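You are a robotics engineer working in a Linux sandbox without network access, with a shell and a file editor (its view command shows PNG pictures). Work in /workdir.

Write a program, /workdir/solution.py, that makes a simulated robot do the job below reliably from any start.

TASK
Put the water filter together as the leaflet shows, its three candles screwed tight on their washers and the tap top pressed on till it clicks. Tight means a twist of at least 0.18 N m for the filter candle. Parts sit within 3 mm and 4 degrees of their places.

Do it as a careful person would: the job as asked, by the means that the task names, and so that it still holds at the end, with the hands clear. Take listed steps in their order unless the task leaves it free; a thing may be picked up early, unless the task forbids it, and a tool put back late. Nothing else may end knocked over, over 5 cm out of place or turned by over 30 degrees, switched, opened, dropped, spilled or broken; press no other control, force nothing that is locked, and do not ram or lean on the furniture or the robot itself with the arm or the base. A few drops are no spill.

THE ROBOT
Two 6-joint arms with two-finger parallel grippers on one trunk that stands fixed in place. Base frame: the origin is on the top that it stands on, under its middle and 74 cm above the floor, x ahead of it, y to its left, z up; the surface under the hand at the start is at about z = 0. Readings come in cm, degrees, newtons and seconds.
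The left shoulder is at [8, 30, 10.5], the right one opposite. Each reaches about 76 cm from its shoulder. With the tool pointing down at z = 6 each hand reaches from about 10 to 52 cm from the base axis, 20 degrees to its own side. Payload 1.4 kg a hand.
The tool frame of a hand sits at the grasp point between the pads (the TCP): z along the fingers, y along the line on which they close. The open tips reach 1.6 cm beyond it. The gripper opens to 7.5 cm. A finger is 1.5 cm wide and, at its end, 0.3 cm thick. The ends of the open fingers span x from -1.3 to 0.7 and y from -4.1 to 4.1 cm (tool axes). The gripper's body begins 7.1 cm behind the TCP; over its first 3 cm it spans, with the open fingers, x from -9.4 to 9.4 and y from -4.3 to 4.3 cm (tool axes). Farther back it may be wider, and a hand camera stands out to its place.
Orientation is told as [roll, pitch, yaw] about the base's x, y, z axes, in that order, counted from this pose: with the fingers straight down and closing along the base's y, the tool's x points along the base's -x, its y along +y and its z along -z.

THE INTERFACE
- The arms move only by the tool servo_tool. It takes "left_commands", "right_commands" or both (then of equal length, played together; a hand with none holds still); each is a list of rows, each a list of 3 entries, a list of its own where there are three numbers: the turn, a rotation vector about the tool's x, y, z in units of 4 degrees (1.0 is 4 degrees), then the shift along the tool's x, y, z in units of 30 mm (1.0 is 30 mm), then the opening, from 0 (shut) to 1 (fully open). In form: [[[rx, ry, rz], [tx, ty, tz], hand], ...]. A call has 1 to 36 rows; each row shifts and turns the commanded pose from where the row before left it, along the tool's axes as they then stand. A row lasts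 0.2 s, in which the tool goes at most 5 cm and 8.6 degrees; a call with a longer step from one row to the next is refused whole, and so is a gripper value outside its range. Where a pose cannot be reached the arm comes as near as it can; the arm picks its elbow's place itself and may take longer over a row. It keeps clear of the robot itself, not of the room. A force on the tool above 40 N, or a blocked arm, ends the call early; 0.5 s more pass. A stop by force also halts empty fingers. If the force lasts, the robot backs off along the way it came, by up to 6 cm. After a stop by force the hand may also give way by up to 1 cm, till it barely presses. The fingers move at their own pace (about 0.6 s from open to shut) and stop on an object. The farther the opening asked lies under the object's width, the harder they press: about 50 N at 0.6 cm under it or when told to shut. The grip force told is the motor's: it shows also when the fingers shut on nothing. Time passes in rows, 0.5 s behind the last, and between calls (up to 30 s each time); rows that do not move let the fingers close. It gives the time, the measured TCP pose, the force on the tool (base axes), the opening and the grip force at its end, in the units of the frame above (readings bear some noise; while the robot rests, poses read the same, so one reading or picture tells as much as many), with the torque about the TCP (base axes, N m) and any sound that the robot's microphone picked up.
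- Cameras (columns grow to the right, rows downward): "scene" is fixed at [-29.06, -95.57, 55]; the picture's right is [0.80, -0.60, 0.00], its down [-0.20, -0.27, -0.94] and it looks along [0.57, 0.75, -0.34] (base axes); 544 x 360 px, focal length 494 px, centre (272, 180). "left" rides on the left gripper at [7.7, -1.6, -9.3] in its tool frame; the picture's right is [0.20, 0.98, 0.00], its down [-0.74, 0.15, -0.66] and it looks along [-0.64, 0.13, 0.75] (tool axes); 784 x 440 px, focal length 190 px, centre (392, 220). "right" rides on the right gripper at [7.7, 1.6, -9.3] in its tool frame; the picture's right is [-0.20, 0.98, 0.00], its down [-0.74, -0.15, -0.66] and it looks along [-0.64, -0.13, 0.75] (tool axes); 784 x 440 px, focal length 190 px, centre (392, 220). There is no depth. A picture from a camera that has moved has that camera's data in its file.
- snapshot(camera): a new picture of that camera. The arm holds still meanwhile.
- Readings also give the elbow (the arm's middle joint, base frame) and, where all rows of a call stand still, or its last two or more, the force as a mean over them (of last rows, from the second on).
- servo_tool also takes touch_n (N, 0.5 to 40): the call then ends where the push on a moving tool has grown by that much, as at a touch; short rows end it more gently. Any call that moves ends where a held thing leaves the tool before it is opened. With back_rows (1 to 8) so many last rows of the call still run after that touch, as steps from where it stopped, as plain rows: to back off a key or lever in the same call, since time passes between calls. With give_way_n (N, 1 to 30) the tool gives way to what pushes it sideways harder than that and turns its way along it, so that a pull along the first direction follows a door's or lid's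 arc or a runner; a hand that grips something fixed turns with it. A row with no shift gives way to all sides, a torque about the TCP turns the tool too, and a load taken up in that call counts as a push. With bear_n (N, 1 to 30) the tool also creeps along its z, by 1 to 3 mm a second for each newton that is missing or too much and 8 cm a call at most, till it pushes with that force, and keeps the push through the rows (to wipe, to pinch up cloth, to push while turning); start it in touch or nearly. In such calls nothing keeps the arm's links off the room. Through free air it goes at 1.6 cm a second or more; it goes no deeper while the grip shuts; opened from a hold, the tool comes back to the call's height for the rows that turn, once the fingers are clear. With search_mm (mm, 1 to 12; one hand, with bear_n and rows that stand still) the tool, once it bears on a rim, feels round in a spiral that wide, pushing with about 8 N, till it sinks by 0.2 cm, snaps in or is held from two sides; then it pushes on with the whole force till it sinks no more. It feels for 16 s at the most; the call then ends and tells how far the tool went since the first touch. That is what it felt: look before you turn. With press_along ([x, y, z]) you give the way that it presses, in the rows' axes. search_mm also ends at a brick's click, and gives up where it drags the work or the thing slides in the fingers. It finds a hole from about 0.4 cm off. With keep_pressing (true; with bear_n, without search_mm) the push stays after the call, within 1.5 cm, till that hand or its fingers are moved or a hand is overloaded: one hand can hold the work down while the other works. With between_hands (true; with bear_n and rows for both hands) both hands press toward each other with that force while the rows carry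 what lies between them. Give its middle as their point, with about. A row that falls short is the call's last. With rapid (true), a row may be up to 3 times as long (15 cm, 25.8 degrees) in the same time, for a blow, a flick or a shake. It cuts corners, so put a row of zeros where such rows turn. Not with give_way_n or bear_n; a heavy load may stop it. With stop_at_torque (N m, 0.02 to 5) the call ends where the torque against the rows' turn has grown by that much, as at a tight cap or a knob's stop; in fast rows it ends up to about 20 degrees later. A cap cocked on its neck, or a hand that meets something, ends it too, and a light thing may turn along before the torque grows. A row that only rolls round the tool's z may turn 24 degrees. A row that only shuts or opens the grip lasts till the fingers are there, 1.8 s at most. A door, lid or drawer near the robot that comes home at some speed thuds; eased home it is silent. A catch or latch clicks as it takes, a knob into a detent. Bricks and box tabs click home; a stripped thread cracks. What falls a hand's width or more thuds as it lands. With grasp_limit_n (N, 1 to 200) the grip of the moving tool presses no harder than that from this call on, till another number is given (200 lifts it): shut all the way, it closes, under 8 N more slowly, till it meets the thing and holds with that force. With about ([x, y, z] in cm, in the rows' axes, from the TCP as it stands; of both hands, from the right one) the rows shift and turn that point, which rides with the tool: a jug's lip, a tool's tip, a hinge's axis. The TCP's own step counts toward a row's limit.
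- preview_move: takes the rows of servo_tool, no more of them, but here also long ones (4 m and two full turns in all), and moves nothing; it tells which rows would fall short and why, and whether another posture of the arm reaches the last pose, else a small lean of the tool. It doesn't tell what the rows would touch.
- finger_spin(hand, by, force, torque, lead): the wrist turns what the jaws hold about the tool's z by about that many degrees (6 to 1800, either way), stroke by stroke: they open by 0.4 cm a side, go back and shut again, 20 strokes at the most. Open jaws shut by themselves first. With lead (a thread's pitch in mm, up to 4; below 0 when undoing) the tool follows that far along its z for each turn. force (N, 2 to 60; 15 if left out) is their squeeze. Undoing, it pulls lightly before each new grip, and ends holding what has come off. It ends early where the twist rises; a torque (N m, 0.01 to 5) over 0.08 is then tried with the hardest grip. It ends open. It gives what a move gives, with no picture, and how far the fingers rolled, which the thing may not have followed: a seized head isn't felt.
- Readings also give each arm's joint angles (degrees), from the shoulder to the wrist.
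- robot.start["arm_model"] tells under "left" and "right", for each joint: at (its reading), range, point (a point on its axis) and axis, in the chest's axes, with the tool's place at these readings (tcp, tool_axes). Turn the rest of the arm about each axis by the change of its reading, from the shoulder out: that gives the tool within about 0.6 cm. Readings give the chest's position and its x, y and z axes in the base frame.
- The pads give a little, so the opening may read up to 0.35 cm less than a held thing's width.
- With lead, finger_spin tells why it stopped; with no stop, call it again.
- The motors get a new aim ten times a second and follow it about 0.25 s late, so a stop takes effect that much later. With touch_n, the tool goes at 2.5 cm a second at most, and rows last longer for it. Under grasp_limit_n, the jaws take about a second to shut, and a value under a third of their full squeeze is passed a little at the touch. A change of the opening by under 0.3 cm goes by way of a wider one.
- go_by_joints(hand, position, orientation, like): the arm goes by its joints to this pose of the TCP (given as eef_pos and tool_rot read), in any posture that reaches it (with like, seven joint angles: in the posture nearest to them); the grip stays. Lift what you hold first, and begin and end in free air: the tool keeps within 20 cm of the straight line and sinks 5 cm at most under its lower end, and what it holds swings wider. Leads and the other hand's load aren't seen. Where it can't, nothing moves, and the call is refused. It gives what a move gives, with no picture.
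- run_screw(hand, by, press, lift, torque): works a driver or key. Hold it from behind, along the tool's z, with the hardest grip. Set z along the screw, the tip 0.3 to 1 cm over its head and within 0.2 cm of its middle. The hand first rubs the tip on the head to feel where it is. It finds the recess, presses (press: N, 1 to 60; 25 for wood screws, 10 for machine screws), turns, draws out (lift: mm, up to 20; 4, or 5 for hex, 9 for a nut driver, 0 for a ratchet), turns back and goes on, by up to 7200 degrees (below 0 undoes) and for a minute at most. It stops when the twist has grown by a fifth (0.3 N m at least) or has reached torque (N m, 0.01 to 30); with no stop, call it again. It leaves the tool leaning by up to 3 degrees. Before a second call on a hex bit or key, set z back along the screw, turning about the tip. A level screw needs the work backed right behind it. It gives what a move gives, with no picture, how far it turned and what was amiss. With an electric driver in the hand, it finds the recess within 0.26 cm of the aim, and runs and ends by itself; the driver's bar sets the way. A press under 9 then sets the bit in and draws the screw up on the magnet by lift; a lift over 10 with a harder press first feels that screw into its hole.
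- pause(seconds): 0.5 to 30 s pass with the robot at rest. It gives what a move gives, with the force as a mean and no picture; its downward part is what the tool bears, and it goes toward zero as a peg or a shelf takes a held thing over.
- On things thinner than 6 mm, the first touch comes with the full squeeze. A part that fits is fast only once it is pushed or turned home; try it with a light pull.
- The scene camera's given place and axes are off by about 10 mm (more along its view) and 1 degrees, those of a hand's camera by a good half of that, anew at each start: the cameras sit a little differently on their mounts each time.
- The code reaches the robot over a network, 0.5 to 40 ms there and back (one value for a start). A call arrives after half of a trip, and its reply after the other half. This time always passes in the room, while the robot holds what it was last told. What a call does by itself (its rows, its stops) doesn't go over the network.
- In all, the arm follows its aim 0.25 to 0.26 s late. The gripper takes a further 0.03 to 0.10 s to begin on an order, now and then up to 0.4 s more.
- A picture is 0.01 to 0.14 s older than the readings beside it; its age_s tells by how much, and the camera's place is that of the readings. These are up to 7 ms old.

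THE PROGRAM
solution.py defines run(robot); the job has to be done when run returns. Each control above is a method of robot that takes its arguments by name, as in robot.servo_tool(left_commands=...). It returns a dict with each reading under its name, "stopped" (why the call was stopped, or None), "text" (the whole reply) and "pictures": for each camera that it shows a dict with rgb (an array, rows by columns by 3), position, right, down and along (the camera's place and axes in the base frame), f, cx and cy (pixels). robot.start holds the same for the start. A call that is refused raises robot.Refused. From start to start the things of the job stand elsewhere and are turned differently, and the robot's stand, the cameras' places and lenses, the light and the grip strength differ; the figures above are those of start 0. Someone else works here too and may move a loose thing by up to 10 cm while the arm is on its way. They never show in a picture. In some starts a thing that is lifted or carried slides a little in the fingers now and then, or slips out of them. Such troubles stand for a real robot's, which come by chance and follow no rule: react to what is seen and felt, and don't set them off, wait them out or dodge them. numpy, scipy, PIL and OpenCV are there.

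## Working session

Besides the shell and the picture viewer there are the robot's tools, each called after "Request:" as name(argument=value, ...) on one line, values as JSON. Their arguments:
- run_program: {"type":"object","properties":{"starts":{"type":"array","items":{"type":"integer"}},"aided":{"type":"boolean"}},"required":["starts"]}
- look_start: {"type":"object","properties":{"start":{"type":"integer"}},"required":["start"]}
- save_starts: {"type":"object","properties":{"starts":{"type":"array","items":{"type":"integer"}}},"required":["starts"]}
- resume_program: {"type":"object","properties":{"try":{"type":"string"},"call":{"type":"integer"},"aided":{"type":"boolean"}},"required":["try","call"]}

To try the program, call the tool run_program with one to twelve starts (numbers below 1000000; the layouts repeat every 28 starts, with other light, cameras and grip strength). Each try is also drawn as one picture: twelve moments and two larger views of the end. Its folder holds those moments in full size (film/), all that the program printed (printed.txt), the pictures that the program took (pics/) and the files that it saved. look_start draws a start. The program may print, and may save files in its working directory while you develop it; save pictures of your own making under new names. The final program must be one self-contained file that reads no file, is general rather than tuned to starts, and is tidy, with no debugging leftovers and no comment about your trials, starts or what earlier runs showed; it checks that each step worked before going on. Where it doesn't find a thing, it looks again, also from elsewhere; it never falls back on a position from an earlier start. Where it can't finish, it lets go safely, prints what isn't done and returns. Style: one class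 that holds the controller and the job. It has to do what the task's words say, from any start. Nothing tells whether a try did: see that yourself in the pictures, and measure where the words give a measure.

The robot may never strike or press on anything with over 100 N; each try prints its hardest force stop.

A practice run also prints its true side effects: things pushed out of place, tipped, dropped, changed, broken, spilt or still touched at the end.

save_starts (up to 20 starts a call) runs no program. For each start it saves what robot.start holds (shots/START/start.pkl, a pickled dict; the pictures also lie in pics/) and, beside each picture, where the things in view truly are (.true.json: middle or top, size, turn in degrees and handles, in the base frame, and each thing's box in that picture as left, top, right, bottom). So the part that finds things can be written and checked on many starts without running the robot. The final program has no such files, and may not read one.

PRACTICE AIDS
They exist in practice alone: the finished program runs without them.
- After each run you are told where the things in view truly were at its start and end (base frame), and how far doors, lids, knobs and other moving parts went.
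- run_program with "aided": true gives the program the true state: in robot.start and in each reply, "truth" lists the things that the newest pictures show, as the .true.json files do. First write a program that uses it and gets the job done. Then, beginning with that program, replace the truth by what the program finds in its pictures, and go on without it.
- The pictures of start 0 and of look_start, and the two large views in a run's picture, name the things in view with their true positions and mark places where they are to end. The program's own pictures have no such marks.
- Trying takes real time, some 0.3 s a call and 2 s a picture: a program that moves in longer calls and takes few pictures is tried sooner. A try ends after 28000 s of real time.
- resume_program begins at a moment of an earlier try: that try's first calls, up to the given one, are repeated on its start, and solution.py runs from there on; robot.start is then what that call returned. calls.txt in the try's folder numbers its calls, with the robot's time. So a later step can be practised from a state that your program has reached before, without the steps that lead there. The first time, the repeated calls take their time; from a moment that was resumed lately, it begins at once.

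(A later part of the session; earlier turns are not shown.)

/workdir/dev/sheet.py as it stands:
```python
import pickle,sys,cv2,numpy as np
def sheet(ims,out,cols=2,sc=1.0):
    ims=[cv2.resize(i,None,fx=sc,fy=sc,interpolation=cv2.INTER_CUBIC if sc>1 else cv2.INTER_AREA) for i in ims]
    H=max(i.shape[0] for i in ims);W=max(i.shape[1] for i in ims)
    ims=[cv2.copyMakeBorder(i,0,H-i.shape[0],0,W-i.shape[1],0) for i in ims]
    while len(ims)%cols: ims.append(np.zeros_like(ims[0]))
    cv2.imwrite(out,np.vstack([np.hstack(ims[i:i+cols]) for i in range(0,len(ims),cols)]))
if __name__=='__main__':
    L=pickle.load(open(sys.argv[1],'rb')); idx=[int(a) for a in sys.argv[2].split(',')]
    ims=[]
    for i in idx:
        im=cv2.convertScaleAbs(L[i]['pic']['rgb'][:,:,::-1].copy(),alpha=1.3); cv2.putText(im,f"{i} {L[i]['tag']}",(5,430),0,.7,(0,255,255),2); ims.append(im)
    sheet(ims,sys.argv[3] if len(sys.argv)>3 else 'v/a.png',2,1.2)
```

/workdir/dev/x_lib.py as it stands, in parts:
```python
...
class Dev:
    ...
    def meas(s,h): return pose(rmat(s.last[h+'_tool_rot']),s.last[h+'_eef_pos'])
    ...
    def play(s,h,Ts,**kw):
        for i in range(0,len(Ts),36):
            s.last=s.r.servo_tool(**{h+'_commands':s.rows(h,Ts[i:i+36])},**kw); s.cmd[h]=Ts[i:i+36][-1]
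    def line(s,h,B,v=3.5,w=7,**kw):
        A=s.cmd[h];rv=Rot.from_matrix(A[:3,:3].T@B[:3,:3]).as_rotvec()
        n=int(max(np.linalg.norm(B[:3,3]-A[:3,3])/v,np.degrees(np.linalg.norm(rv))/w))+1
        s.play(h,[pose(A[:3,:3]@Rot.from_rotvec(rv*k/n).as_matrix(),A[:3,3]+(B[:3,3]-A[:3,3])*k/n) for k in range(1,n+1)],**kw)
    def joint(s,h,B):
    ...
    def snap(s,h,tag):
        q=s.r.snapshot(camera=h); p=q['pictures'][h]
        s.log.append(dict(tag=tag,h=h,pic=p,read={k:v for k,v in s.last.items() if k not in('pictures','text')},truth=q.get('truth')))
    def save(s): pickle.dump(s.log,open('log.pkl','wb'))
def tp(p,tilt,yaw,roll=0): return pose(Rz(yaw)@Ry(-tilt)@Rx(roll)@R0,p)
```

View /workdir/v/a.png

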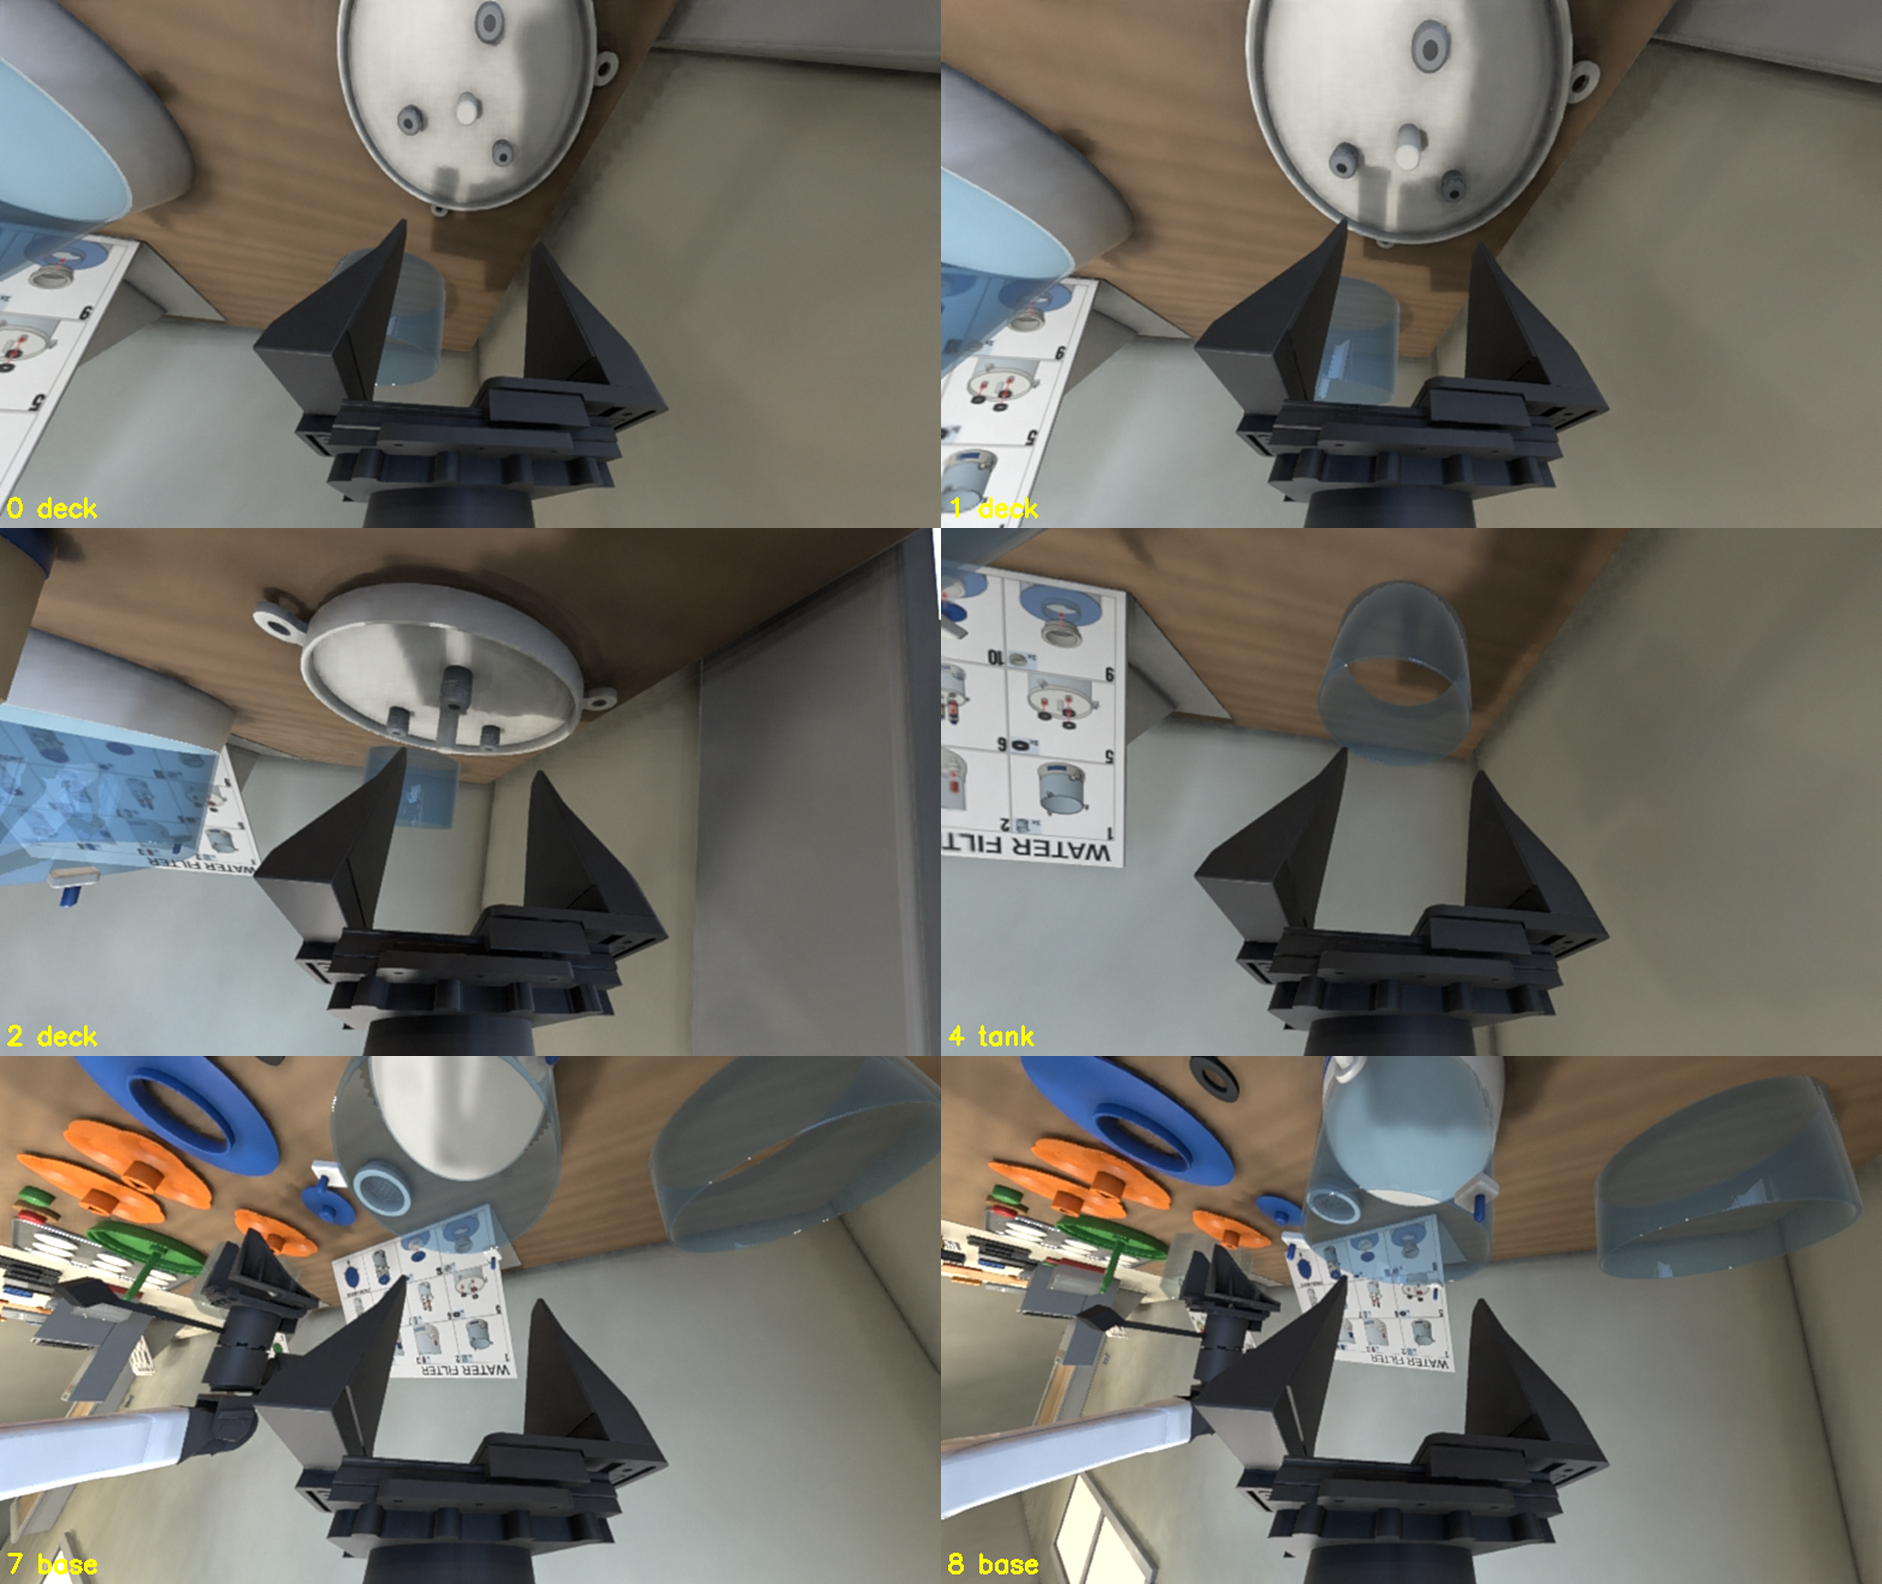

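View /workdir/v/b.png

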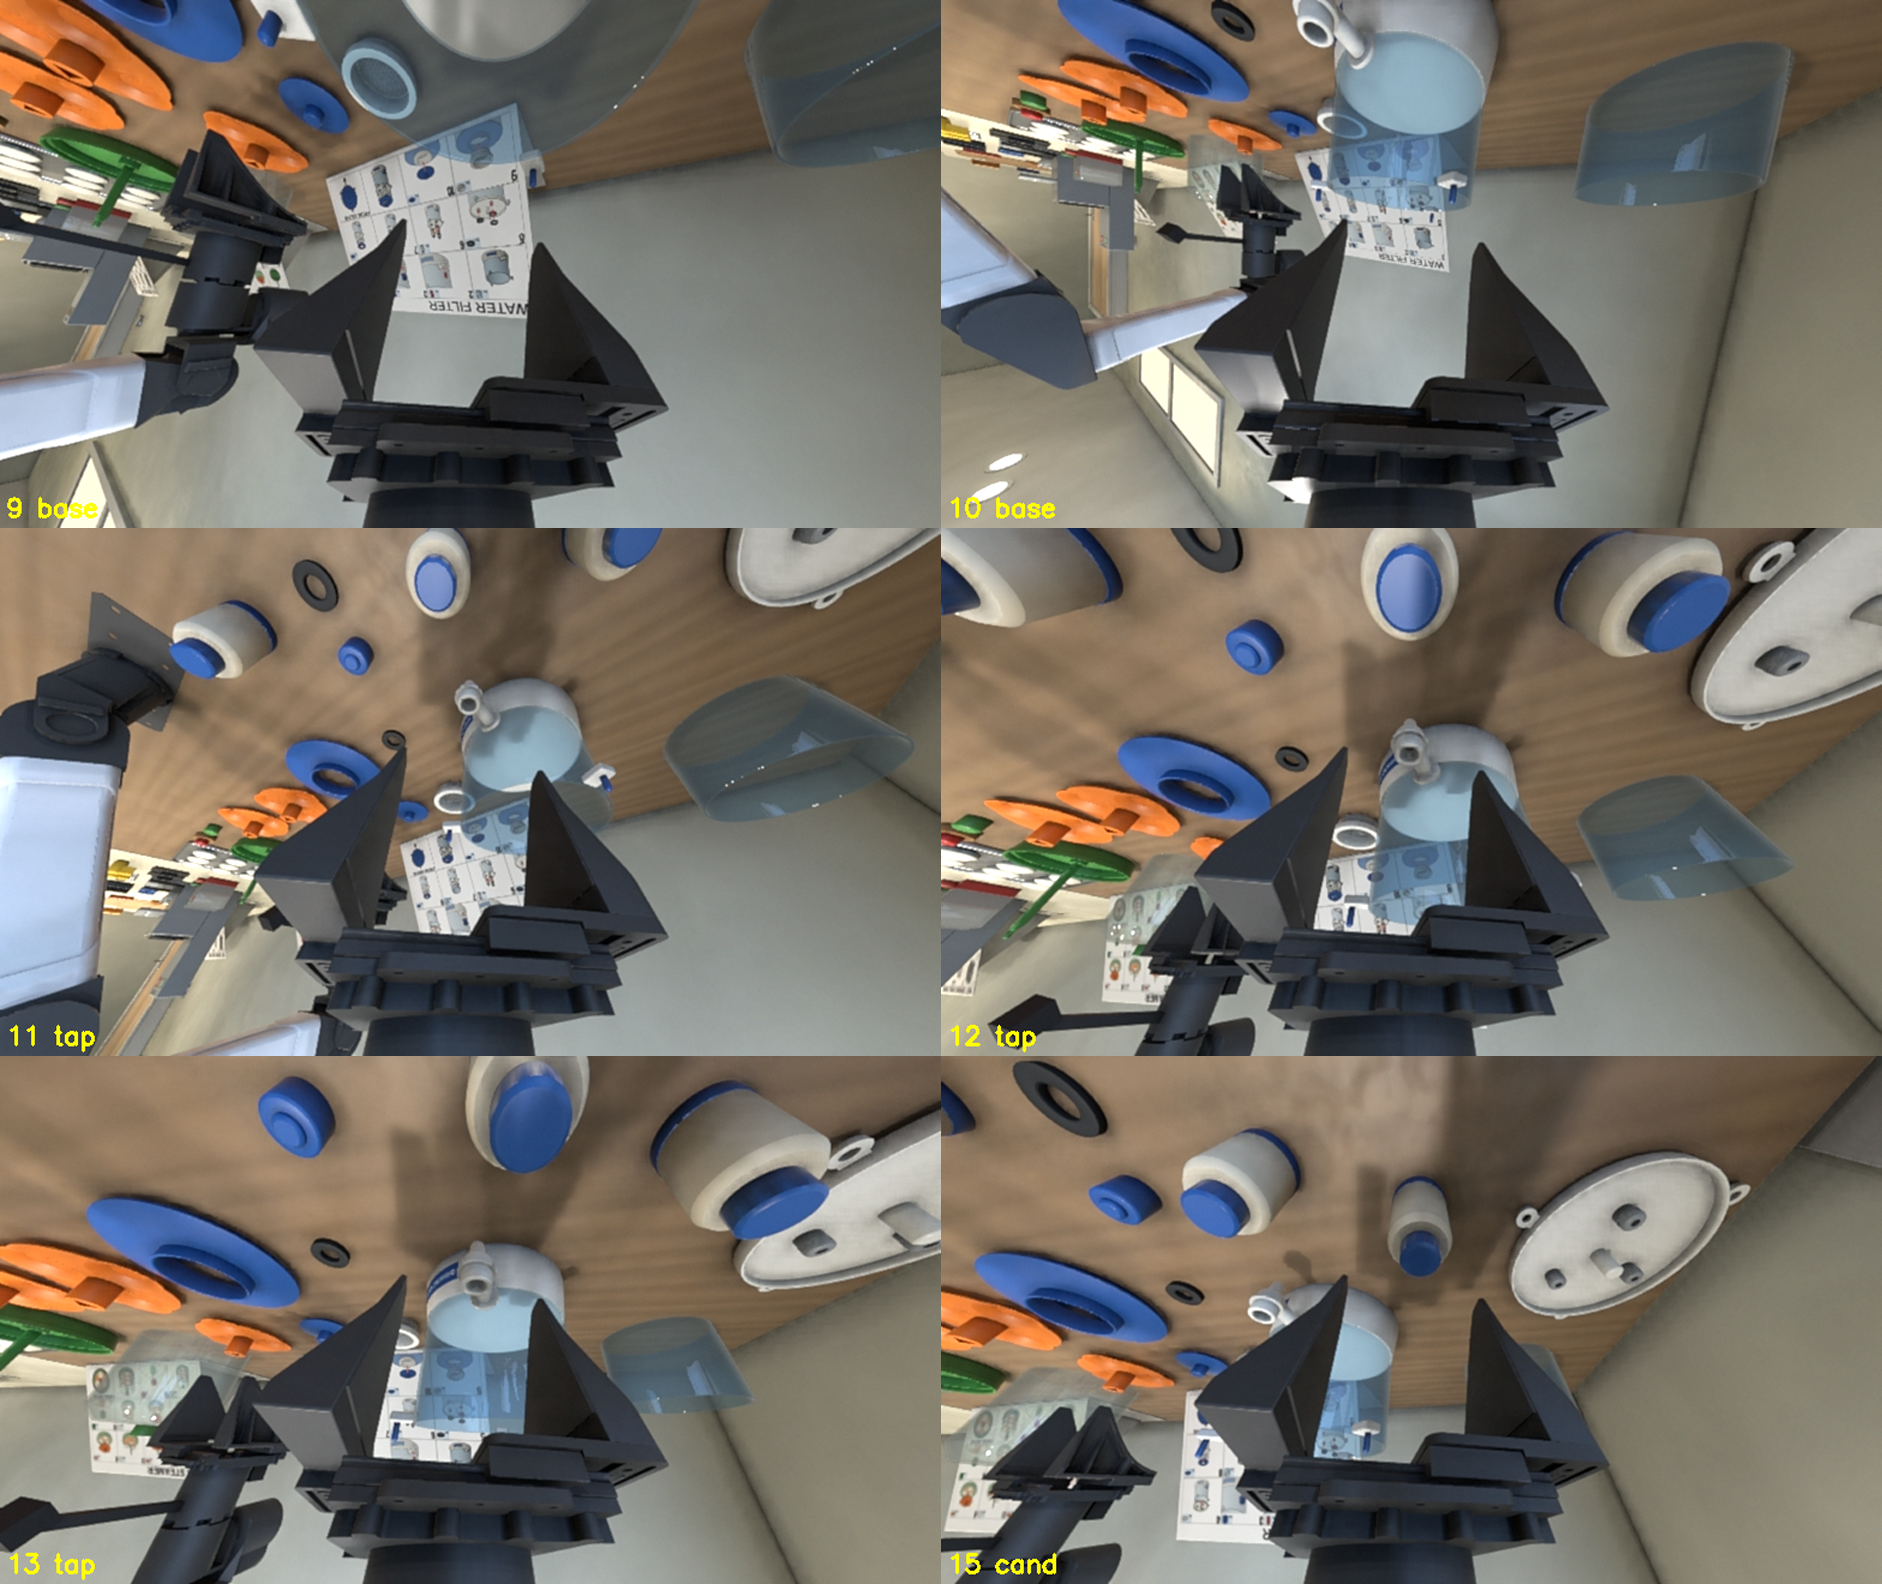

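```bash
cd /workdir; python3 -c "
import pickle
L=pickle.load(open('runs/005_start0/log.pkl','rb'));print([(i,l['tag']) for i,l in enumerate(L)])"; python3 dev/sheet.py runs/005_start0/log.pkl 20,23,25,28,32,34 v/c.png
```

```text
[(0, 'deck'), (1, 'deck'), (2, 'deck'), (3, 'deck'), (4, 'tank'), (5, 'tank'), (6, 'up'), (7, 'base'), (8, 'base'), (9, 'base'), (10, 'base'), (11, 'tap'), (12, 'tap'), (13, 'tap'), (14, 'up'), (15, 'cand'), (16, 'seal'), (17, 'up'), (18, 'up'), (19, 'lid'), (20, 'lid'), (21, 'up'), (22, 'cap'), (23, 'cap'), (24, 'up'), (25, 'strainer'), (26, 'up'), (27, 'washer'), (28, 'washer'), (29, 'up'), (30, 'cand'), (31, 'tap'), (32, 'tap'), (33, 'up'), (34, 'hand'), (35, 'hand')]
```

View /workdir/v/c.png

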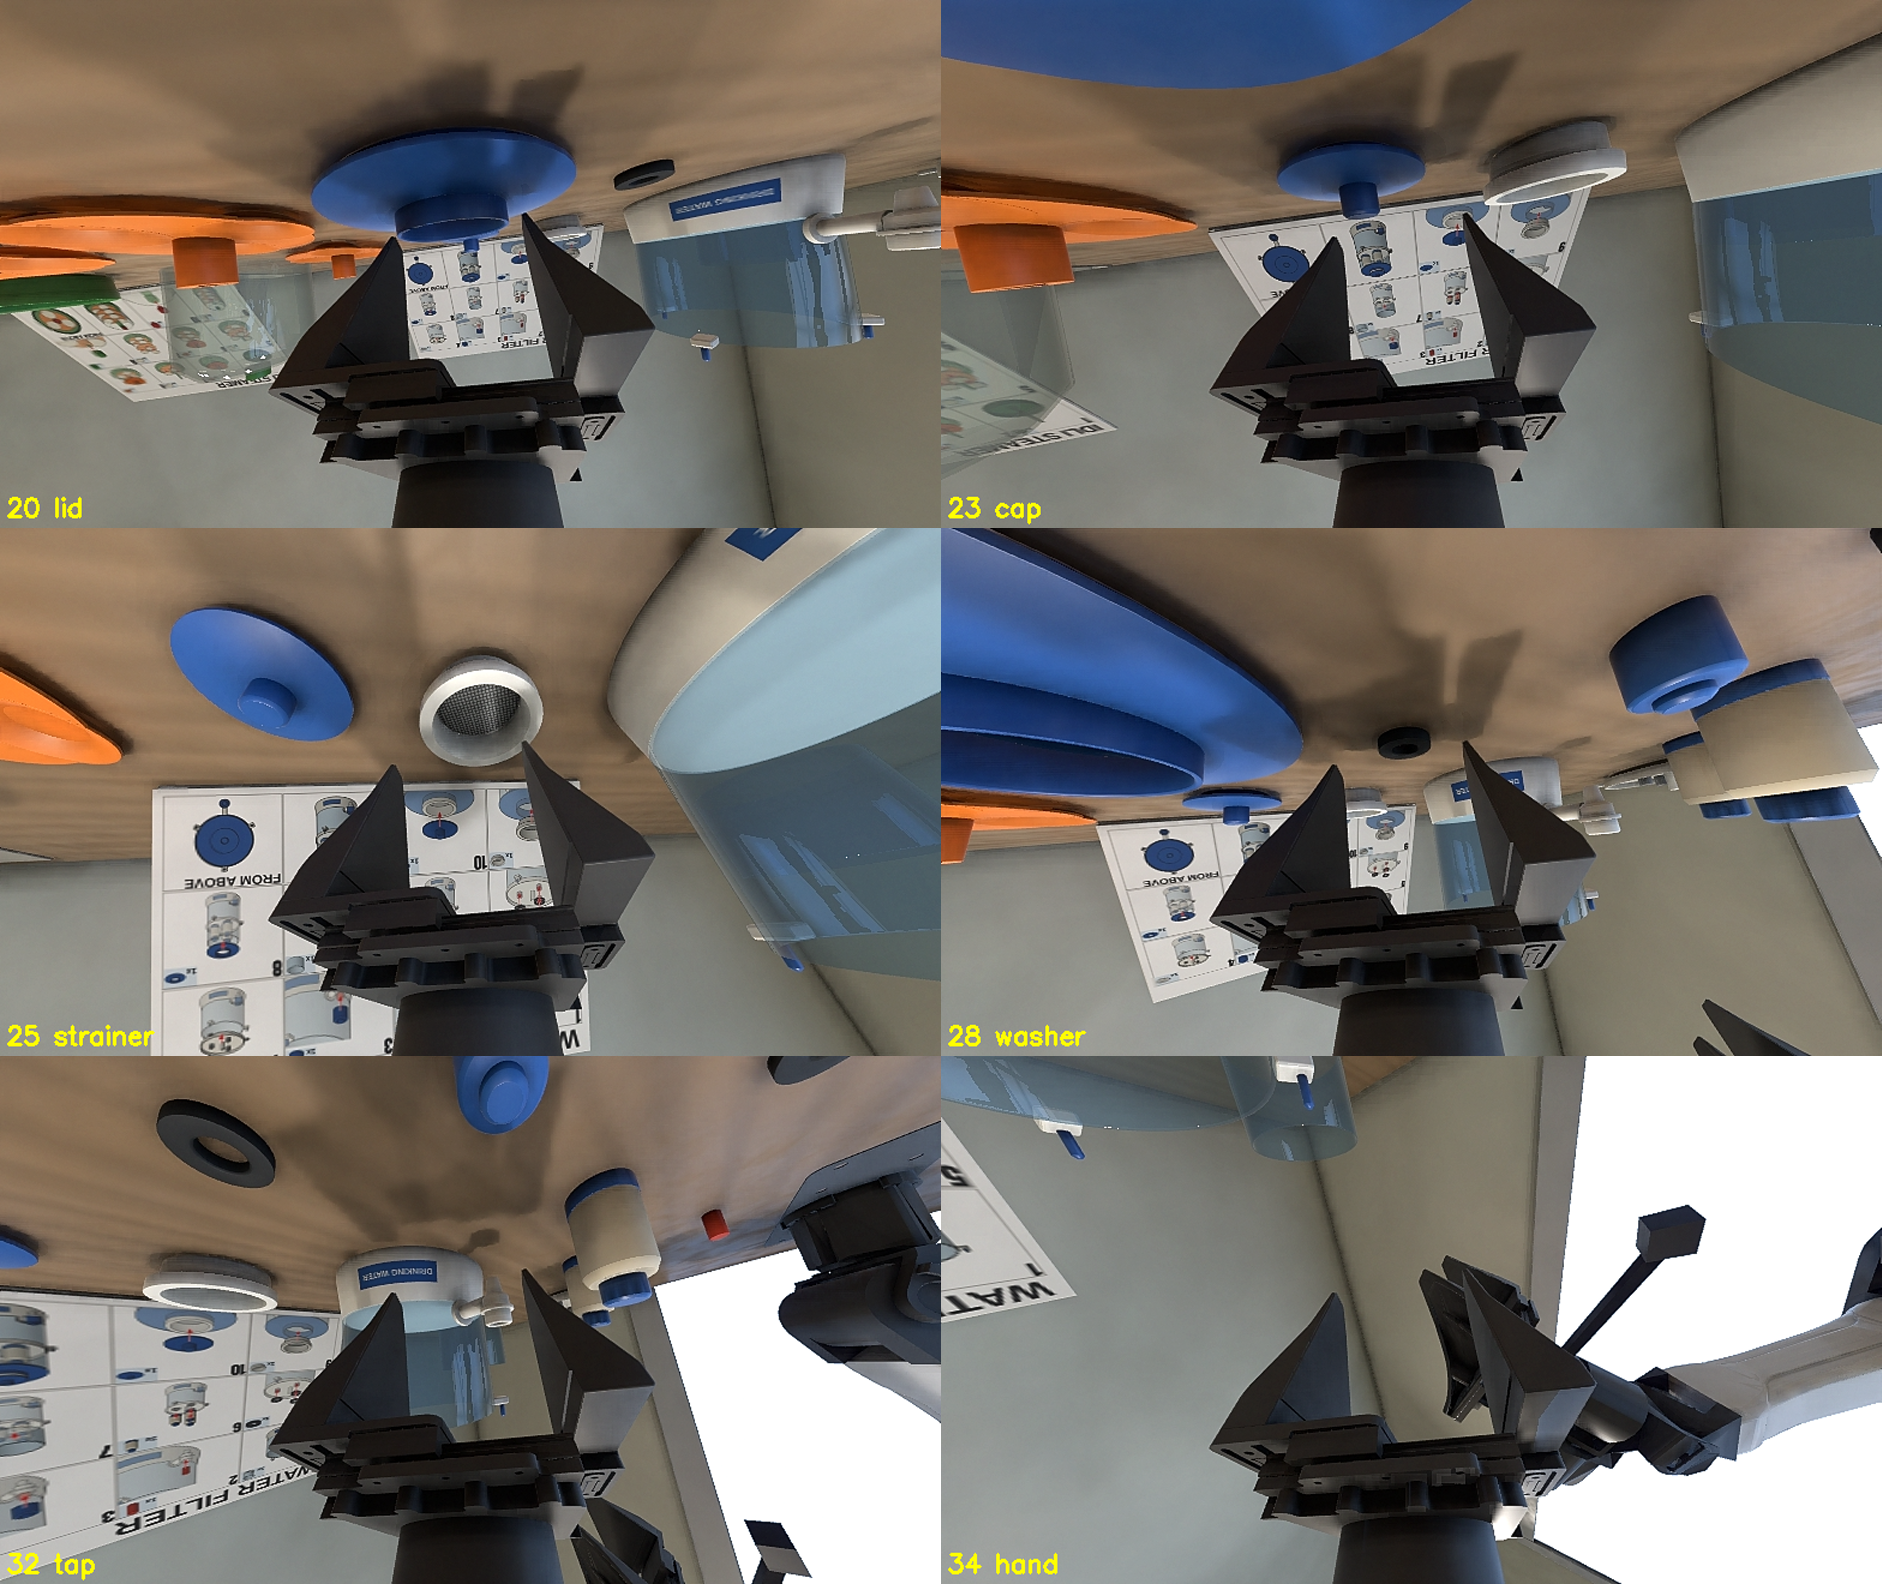

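```bash
cd /workdir; cat > dev/zoom.py <<'E'
import pickle,sys,cv2,numpy as np
from sheet import sheet
def zoom(pic,P,half,N=440,gain=1.4,grid=True):
    c=np.array(pic['position']);a=np.array(P,float)-c;D=np.linalg.norm(a);a/=D
    r=np.cross(a,[0,0,1.]);r/=np.linalg.norm(r);d=np.cross(a,r)
    u,v=np.meshgrid(np.linspace(-half,half,N),np.linspace(-half,half,N))
    Q=a*D+u[...,None]*r+v[...,None]*d
    z=Q@pic['along'];X=Q@pic['right']/z*pic['f']+pic['cx']-.5;Y=Q@pic['down']/z*pic['f']+pic['cy']-.5
    im=cv2.convertScaleAbs(cv2.remap(pic['rgb'][:,:,::-1].copy(),X.astype('f4'),Y.astype('f4'),cv2.INTER_CUBIC),alpha=gain)
    cv2.drawMarker(im,(N//2,N//2),(0,255,0),0,8,1)
    cv2.putText(im,f'D{D:.1f} el{-np.degrees(np.arcsin(a[2])):.0f} {N/2/half:.0f}px/cm',(3,14),0,.5,(0,255,255),1)
    return im
if __name__=='__main__':
    L=pickle.load(open('runs/005_start0/log.pkl','rb'))
    tap=[29.3,5,6]
    J=[(20,tap,5),(28,tap,5),(32,tap,5),(31,tap,5),(13,tap,5),(10,tap,5),(34,[37,13,16.5],4),(34,[50.5,5,16.5],4),(2,[33.4,37.1,2],6),(1,[33.4,37.1,2],6),(28,[21,-4,1.6],4),(32,[21,8.3,4.2],6)]
    sheet([zoom(L[i]['pic'],P,h) for i,P,h in J],'v/a.png',4)
    print([(t['name'],t['centre'],t['size']) for t in L[11]['truth'] if 'tap' in t['name']])
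E
python3 dev/zoom.py
```

```text
[('tap seal', [14.9, 20.3, 1.3], [1.3, 1.3, 2.5]), ('tap top', [20.7, -4.2, 1.6], [3.1, 3.1, 3.2])]
```

View /workdir/v/a.png

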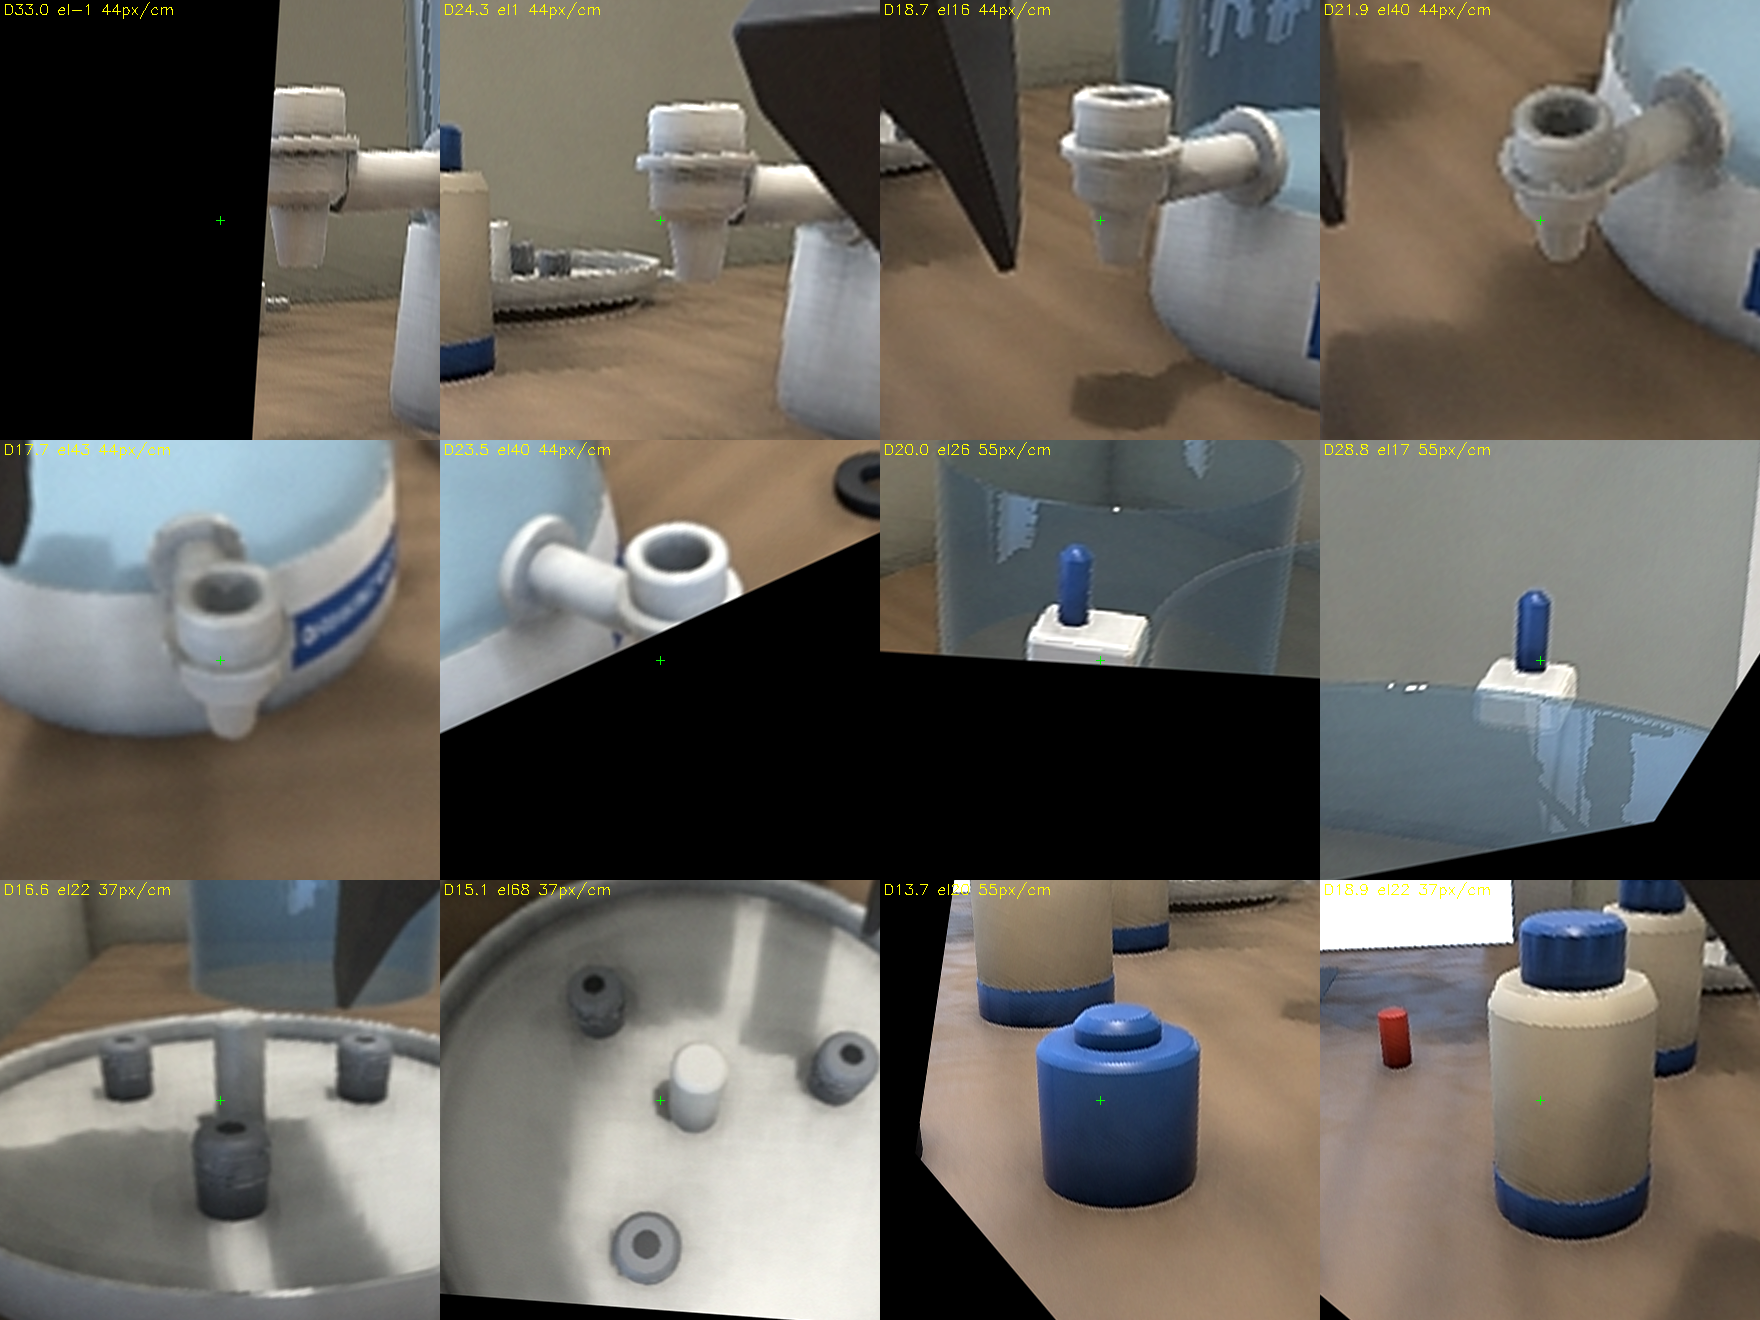

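```bash
cd /workdir; cat > dev/x2.py <<'E'
def run(robot):
    d=Dev(robot); h='left'
    d.line(h,tp([39,30,16],8,0)); d.line(h,tp([36,30,28],35,0))
    V=[('hi',[30,25,28],35,-10),('hi',[28,14,27],30,-40),('hi',[22,6,25],25,-60),('base',[36,10,21],22,-35),('base',[37,12,21],22,-10),('base',[38,9,21],25,-60),('base',[40,8,22],25,-35),('base',[42,6,21.5],28,-35),('base',[41,8,19.5],45,-35),('up',[34,14,23],40,-35),('base',[33,15,19],50,-35),('base',[35,16,19],50,-10),('up',[28,12,22],25,-40),
       ('tap',[30,6,14],35,-25),('tap',[30.5,5,12],35,0),('up',[27,10,18],25,-30),('seal',[19,16,13],-5,-45),('seal',[17,14,12],-10,-60),('up',[25,22,16],10,-20),('deck',[38,36,12],5,0),('deck',[42,36,9],5,10),('deck',[35,37,7],25,10),('deck',[35,37,7],25,-15),('deck',[32,37,6],45,10),('up',[38,34,16],20,10),('tank',[52,27,14],30,0),('tank',[57,24,14],55,0),('tank',[59,31,16],45,0),('up',[45,30,24],40,0),('hi',[36,20,35],55,-20),('hi',[42,7,36],58,-33),('hi',[42,7,27],45,-60),('hi',[42,7,27],45,-5),('hi',[42,7,27],45,-33),('hi',[30,22,28],40,-20)]
    for tag,p,t,y in V:
        if d.joint(h,tp(p,t,y)): d.snap(h,tag)
    d.joint(h,tp([28,25,24],25,-10))
    for o in (.66,.33,0.):
        d.open[h]=o; d.play(h,[d.cmd[h]]*4); d.snap(h,'gap')
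    d.open[h]=1.
    h='right'
    V=[('up',[38,-28,20],20,0),('hi',[30,-25,28],35,10),('hi',[28,-14,27],30,40),('hi',[22,-6,25],25,60),('base',[36,-4,21],25,45),('base',[39,1,21],30,45),('base',[42,4,21],35,45),('base',[36,-4,19.5],50,45),('up',[32,-10,20],30,40),('b',[33,-6,7],45,45),('tap',[29,0,8],45,70),('tap',[30,2,12],30,55),('up',[30,-14,16],15,30),('lid',[34,-24,7],20,10),('lid',[38,-24,8],5,10),('lid',[24,-26,3.5],45,10),('up',[38,-22,14],20,10),('cap',[46,-24,6],25,10),('strainer',[47,-13,6],35,25),('strainer',[49,-12,7],12,20),('up',[34,-16,16],20,20),('top',[21,-6,7],10,60),('washer',[18,-2,12],0,65),('up',[26,-10,22],30,45),('up',[26,-12,28],40,45)]
    for tag,p,t,y in V:
        if d.joint(h,tp(p,t,y)): d.snap(h,tag)
    for o in (.66,.33,0.):
        d.open[h]=o; d.play(h,[d.cmd[h]]*4); d.snap(h,'gap')
    d.open[h]=1.
    d.joint('left',tp([36,24,28],50,0)); 
    for p,t,y in [([30,8,29],60,85),([24,8,33],70,80),([40,8,29],65,80)]:
        if d.joint(h,tp(p,t,y)): d.snap(h,'hand'); d.log[-1]['other']=d.meas('left')
    d.save()
E
cat dev/k.py dev/x_lib.py dev/x2.py > solution.py
```

```text
(no output)
```

Request:
run_program(starts=[0], aided=true)

```text
start 0: the program ran to its end; ended at 100 s after 142 calls; force stops 0; side effects: none; picture: runs/006_start0/film.png
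truly, at the start (base frame, cm): water filter base middle [39.7, 5.0, 8.8], turned -90.0 degrees; tap seal middle [14.9, 20.3, 1.3], turned -97.0 degrees; candle deck middle [33.4, 37.1, 2.1], turned 26.0 degrees; sealing washer middle [31.2, -11.0, 0.4], turned 179.0 degrees; sealing washer middle [11.5, 5.6, 0.4], turned 3.0 degrees; sealing washer middle [15.1, -2.4, 0.4], turned -176.0 degrees; upper tank middle [58.7, 30.9, 5.6], turned -97.0 degrees; filter lid middle [30.5, -25.5, 1.4], turned -90.0 degrees; strainer cup middle [47.4, -11.7, 1.4], turned 20.0 degrees; filler cap middle [46.6, -24.1, 1.5], turned -148.0 degrees; filter candle middle [26.1, 19.4, 4.2], turned -81.0 degrees; filter candle middle [21.0, 8.3, 4.2], turned -37.0 degrees; filter candle middle [12.6, -11.6, 4.2], turned 104.0 degrees; idli mould middle [46.5, -42.3, 2.1], turned -110.0 degrees; idli mould middle [30.0, -43.3, 2.1], turned -55.0 degrees; water filter leaflet middle [66.9, -19.4, 13.3], turned -89.0 degrees
truly, at the end (base frame, cm): water filter base middle [39.8, 6.7, 8.8], turned -95.0 degrees; tap seal middle [14.9, 20.3, 1.3], turned -97.0 degrees; candle deck middle [33.4, 37.1, 2.1], turned 26.0 degrees; sealing washer middle [31.2, -11.0, 0.4], turned 179.0 degrees; sealing washer middle [11.5, 5.6, 0.4], turned 3.0 degrees; sealing washer middle [15.1, -2.4, 0.4], turned -176.0 degrees; upper tank middle [54.0, 38.7, 5.6], turned -97.0 degrees; filter lid middle [30.5, -25.5, 1.4], turned -90.0 degrees; strainer cup middle [47.4, -11.7, 1.4], turned 20.0 degrees; filler cap middle [46.6, -24.1, 1.5], turned -148.0 degrees; filter candle middle [26.1, 19.4, 4.2], turned -81.0 degrees; filter candle middle [21.0, 8.3, 4.2], turned -37.0 degrees; filter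 candle middle [12.6, -11.6, 4.2], turned 104.0 degrees; water filter leaflet middle [66.9, -19.4, 13.3], turned -89.0 degrees
```

```bash
cd /workdir; python3 -c "
import pickle
L=pickle.load(open('runs/006_start0/log.pkl','rb'));print([(i,l['tag']) for i,l in enumerate(L)])"
```

```text
[(0, 'hi'), (1, 'hi'), (2, 'hi'), (3, 'base'), (4, 'base'), (5, 'base'), (6, 'base'), (7, 'base'), (8, 'base'), (9, 'up'), (10, 'base'), (11, 'base'), (12, 'up'), (13, 'tap'), (14, 'tap'), (15, 'up'), (16, 'seal'), (17, 'seal'), (18, 'up'), (19, 'deck'), (20, 'deck'), (21, 'deck'), (22, 'deck'), (23, 'deck'), (24, 'up'), (25, 'tank'), (26, 'tank'), (27, 'tank'), (28, 'up'), (29, 'hi'), (30, 'hi'), (31, 'hi'), (32, 'hi'), (33, 'hi'), (34, 'hi'), (35, 'gap'), (36, 'gap'), (37, 'gap'), (38, 'up'), (39, 'hi'), (40, 'hi'), (41, 'hi'), (42, 'base'), (43, 'base'), (44, 'base'), (45, 'base'), (46, 'up'), (47, 'b'), (48, 'tap'), (49, 'tap'), (50, 'up'), (51, 'lid'), (52, 'lid'), (53, 'lid'), (54, 'up'), (55, 'cap'), (56, 'strainer'), (57, 'strainer'), (58, 'up'), (59, 'top'), (60, 'washer'), (61, 'up'), (62, 'up'), (63, 'gap'), (64, 'gap'), (65, 'gap'), (66, 'hand'), (67, 'hand'), (68, 'hand')]
```

```bash
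cd /workdir; python3 -c "
import pickle
L=pickle.load(open('runs/006_start0/log.pkl','rb'))
p={}
for i,l in enumerate(L):
    for t in l['truth']:
        if t['name'] in('water filter base','upper tank'):
            v=(t['centre'],t['yaw'],t['tilt'])
            if p.get(t['name'])!=v: print(i,l['tag'],l['read']['time_s'],t['name'],v,l['read'][l['h']+'_eef_pos'],l['read'][l['h']+'_contact_force']); p[t['name']]=v
"; python3 dev/sheet.py runs/006_start0/log.pkl 3,8,14,37,66,68 v/c.png
```

```text
0 hi 3.4 water filter base ([39.7, 5.0, 8.8], -90.0, 0) [30.0, 24.95, 27.75] [0.2, 0.3, -1.8]
0 hi 3.4 upper tank ([58.7, 30.9, 5.6], -97.0, 0) [30.0, 24.95, 27.75] [0.2, 0.3, -1.8]
25 tank 37.8 upper tank ([54.0, 38.7, 5.6], -97.0, 0) [51.87, 26.89, 14.19] [-3.3, 0.9, -0.4]
48 tap 70.6 water filter base ([39.2, 7.4, 8.8], -101.0, 0) [28.97, -1.15, 7.58] [-3.4, -6.3, 0.1]
49 tap 71.7 water filter base ([40.1, 8.9, 10.2], -101.0, 10) [29.12, 0.64, 11.74] [-3.9, -4.0, 1.6]
50 up 73.2 water filter base ([39.8, 6.7, 8.8], -95.0, 0) [30.23, -14.01, 15.79] [1.3, 1.0, 1.2]
```

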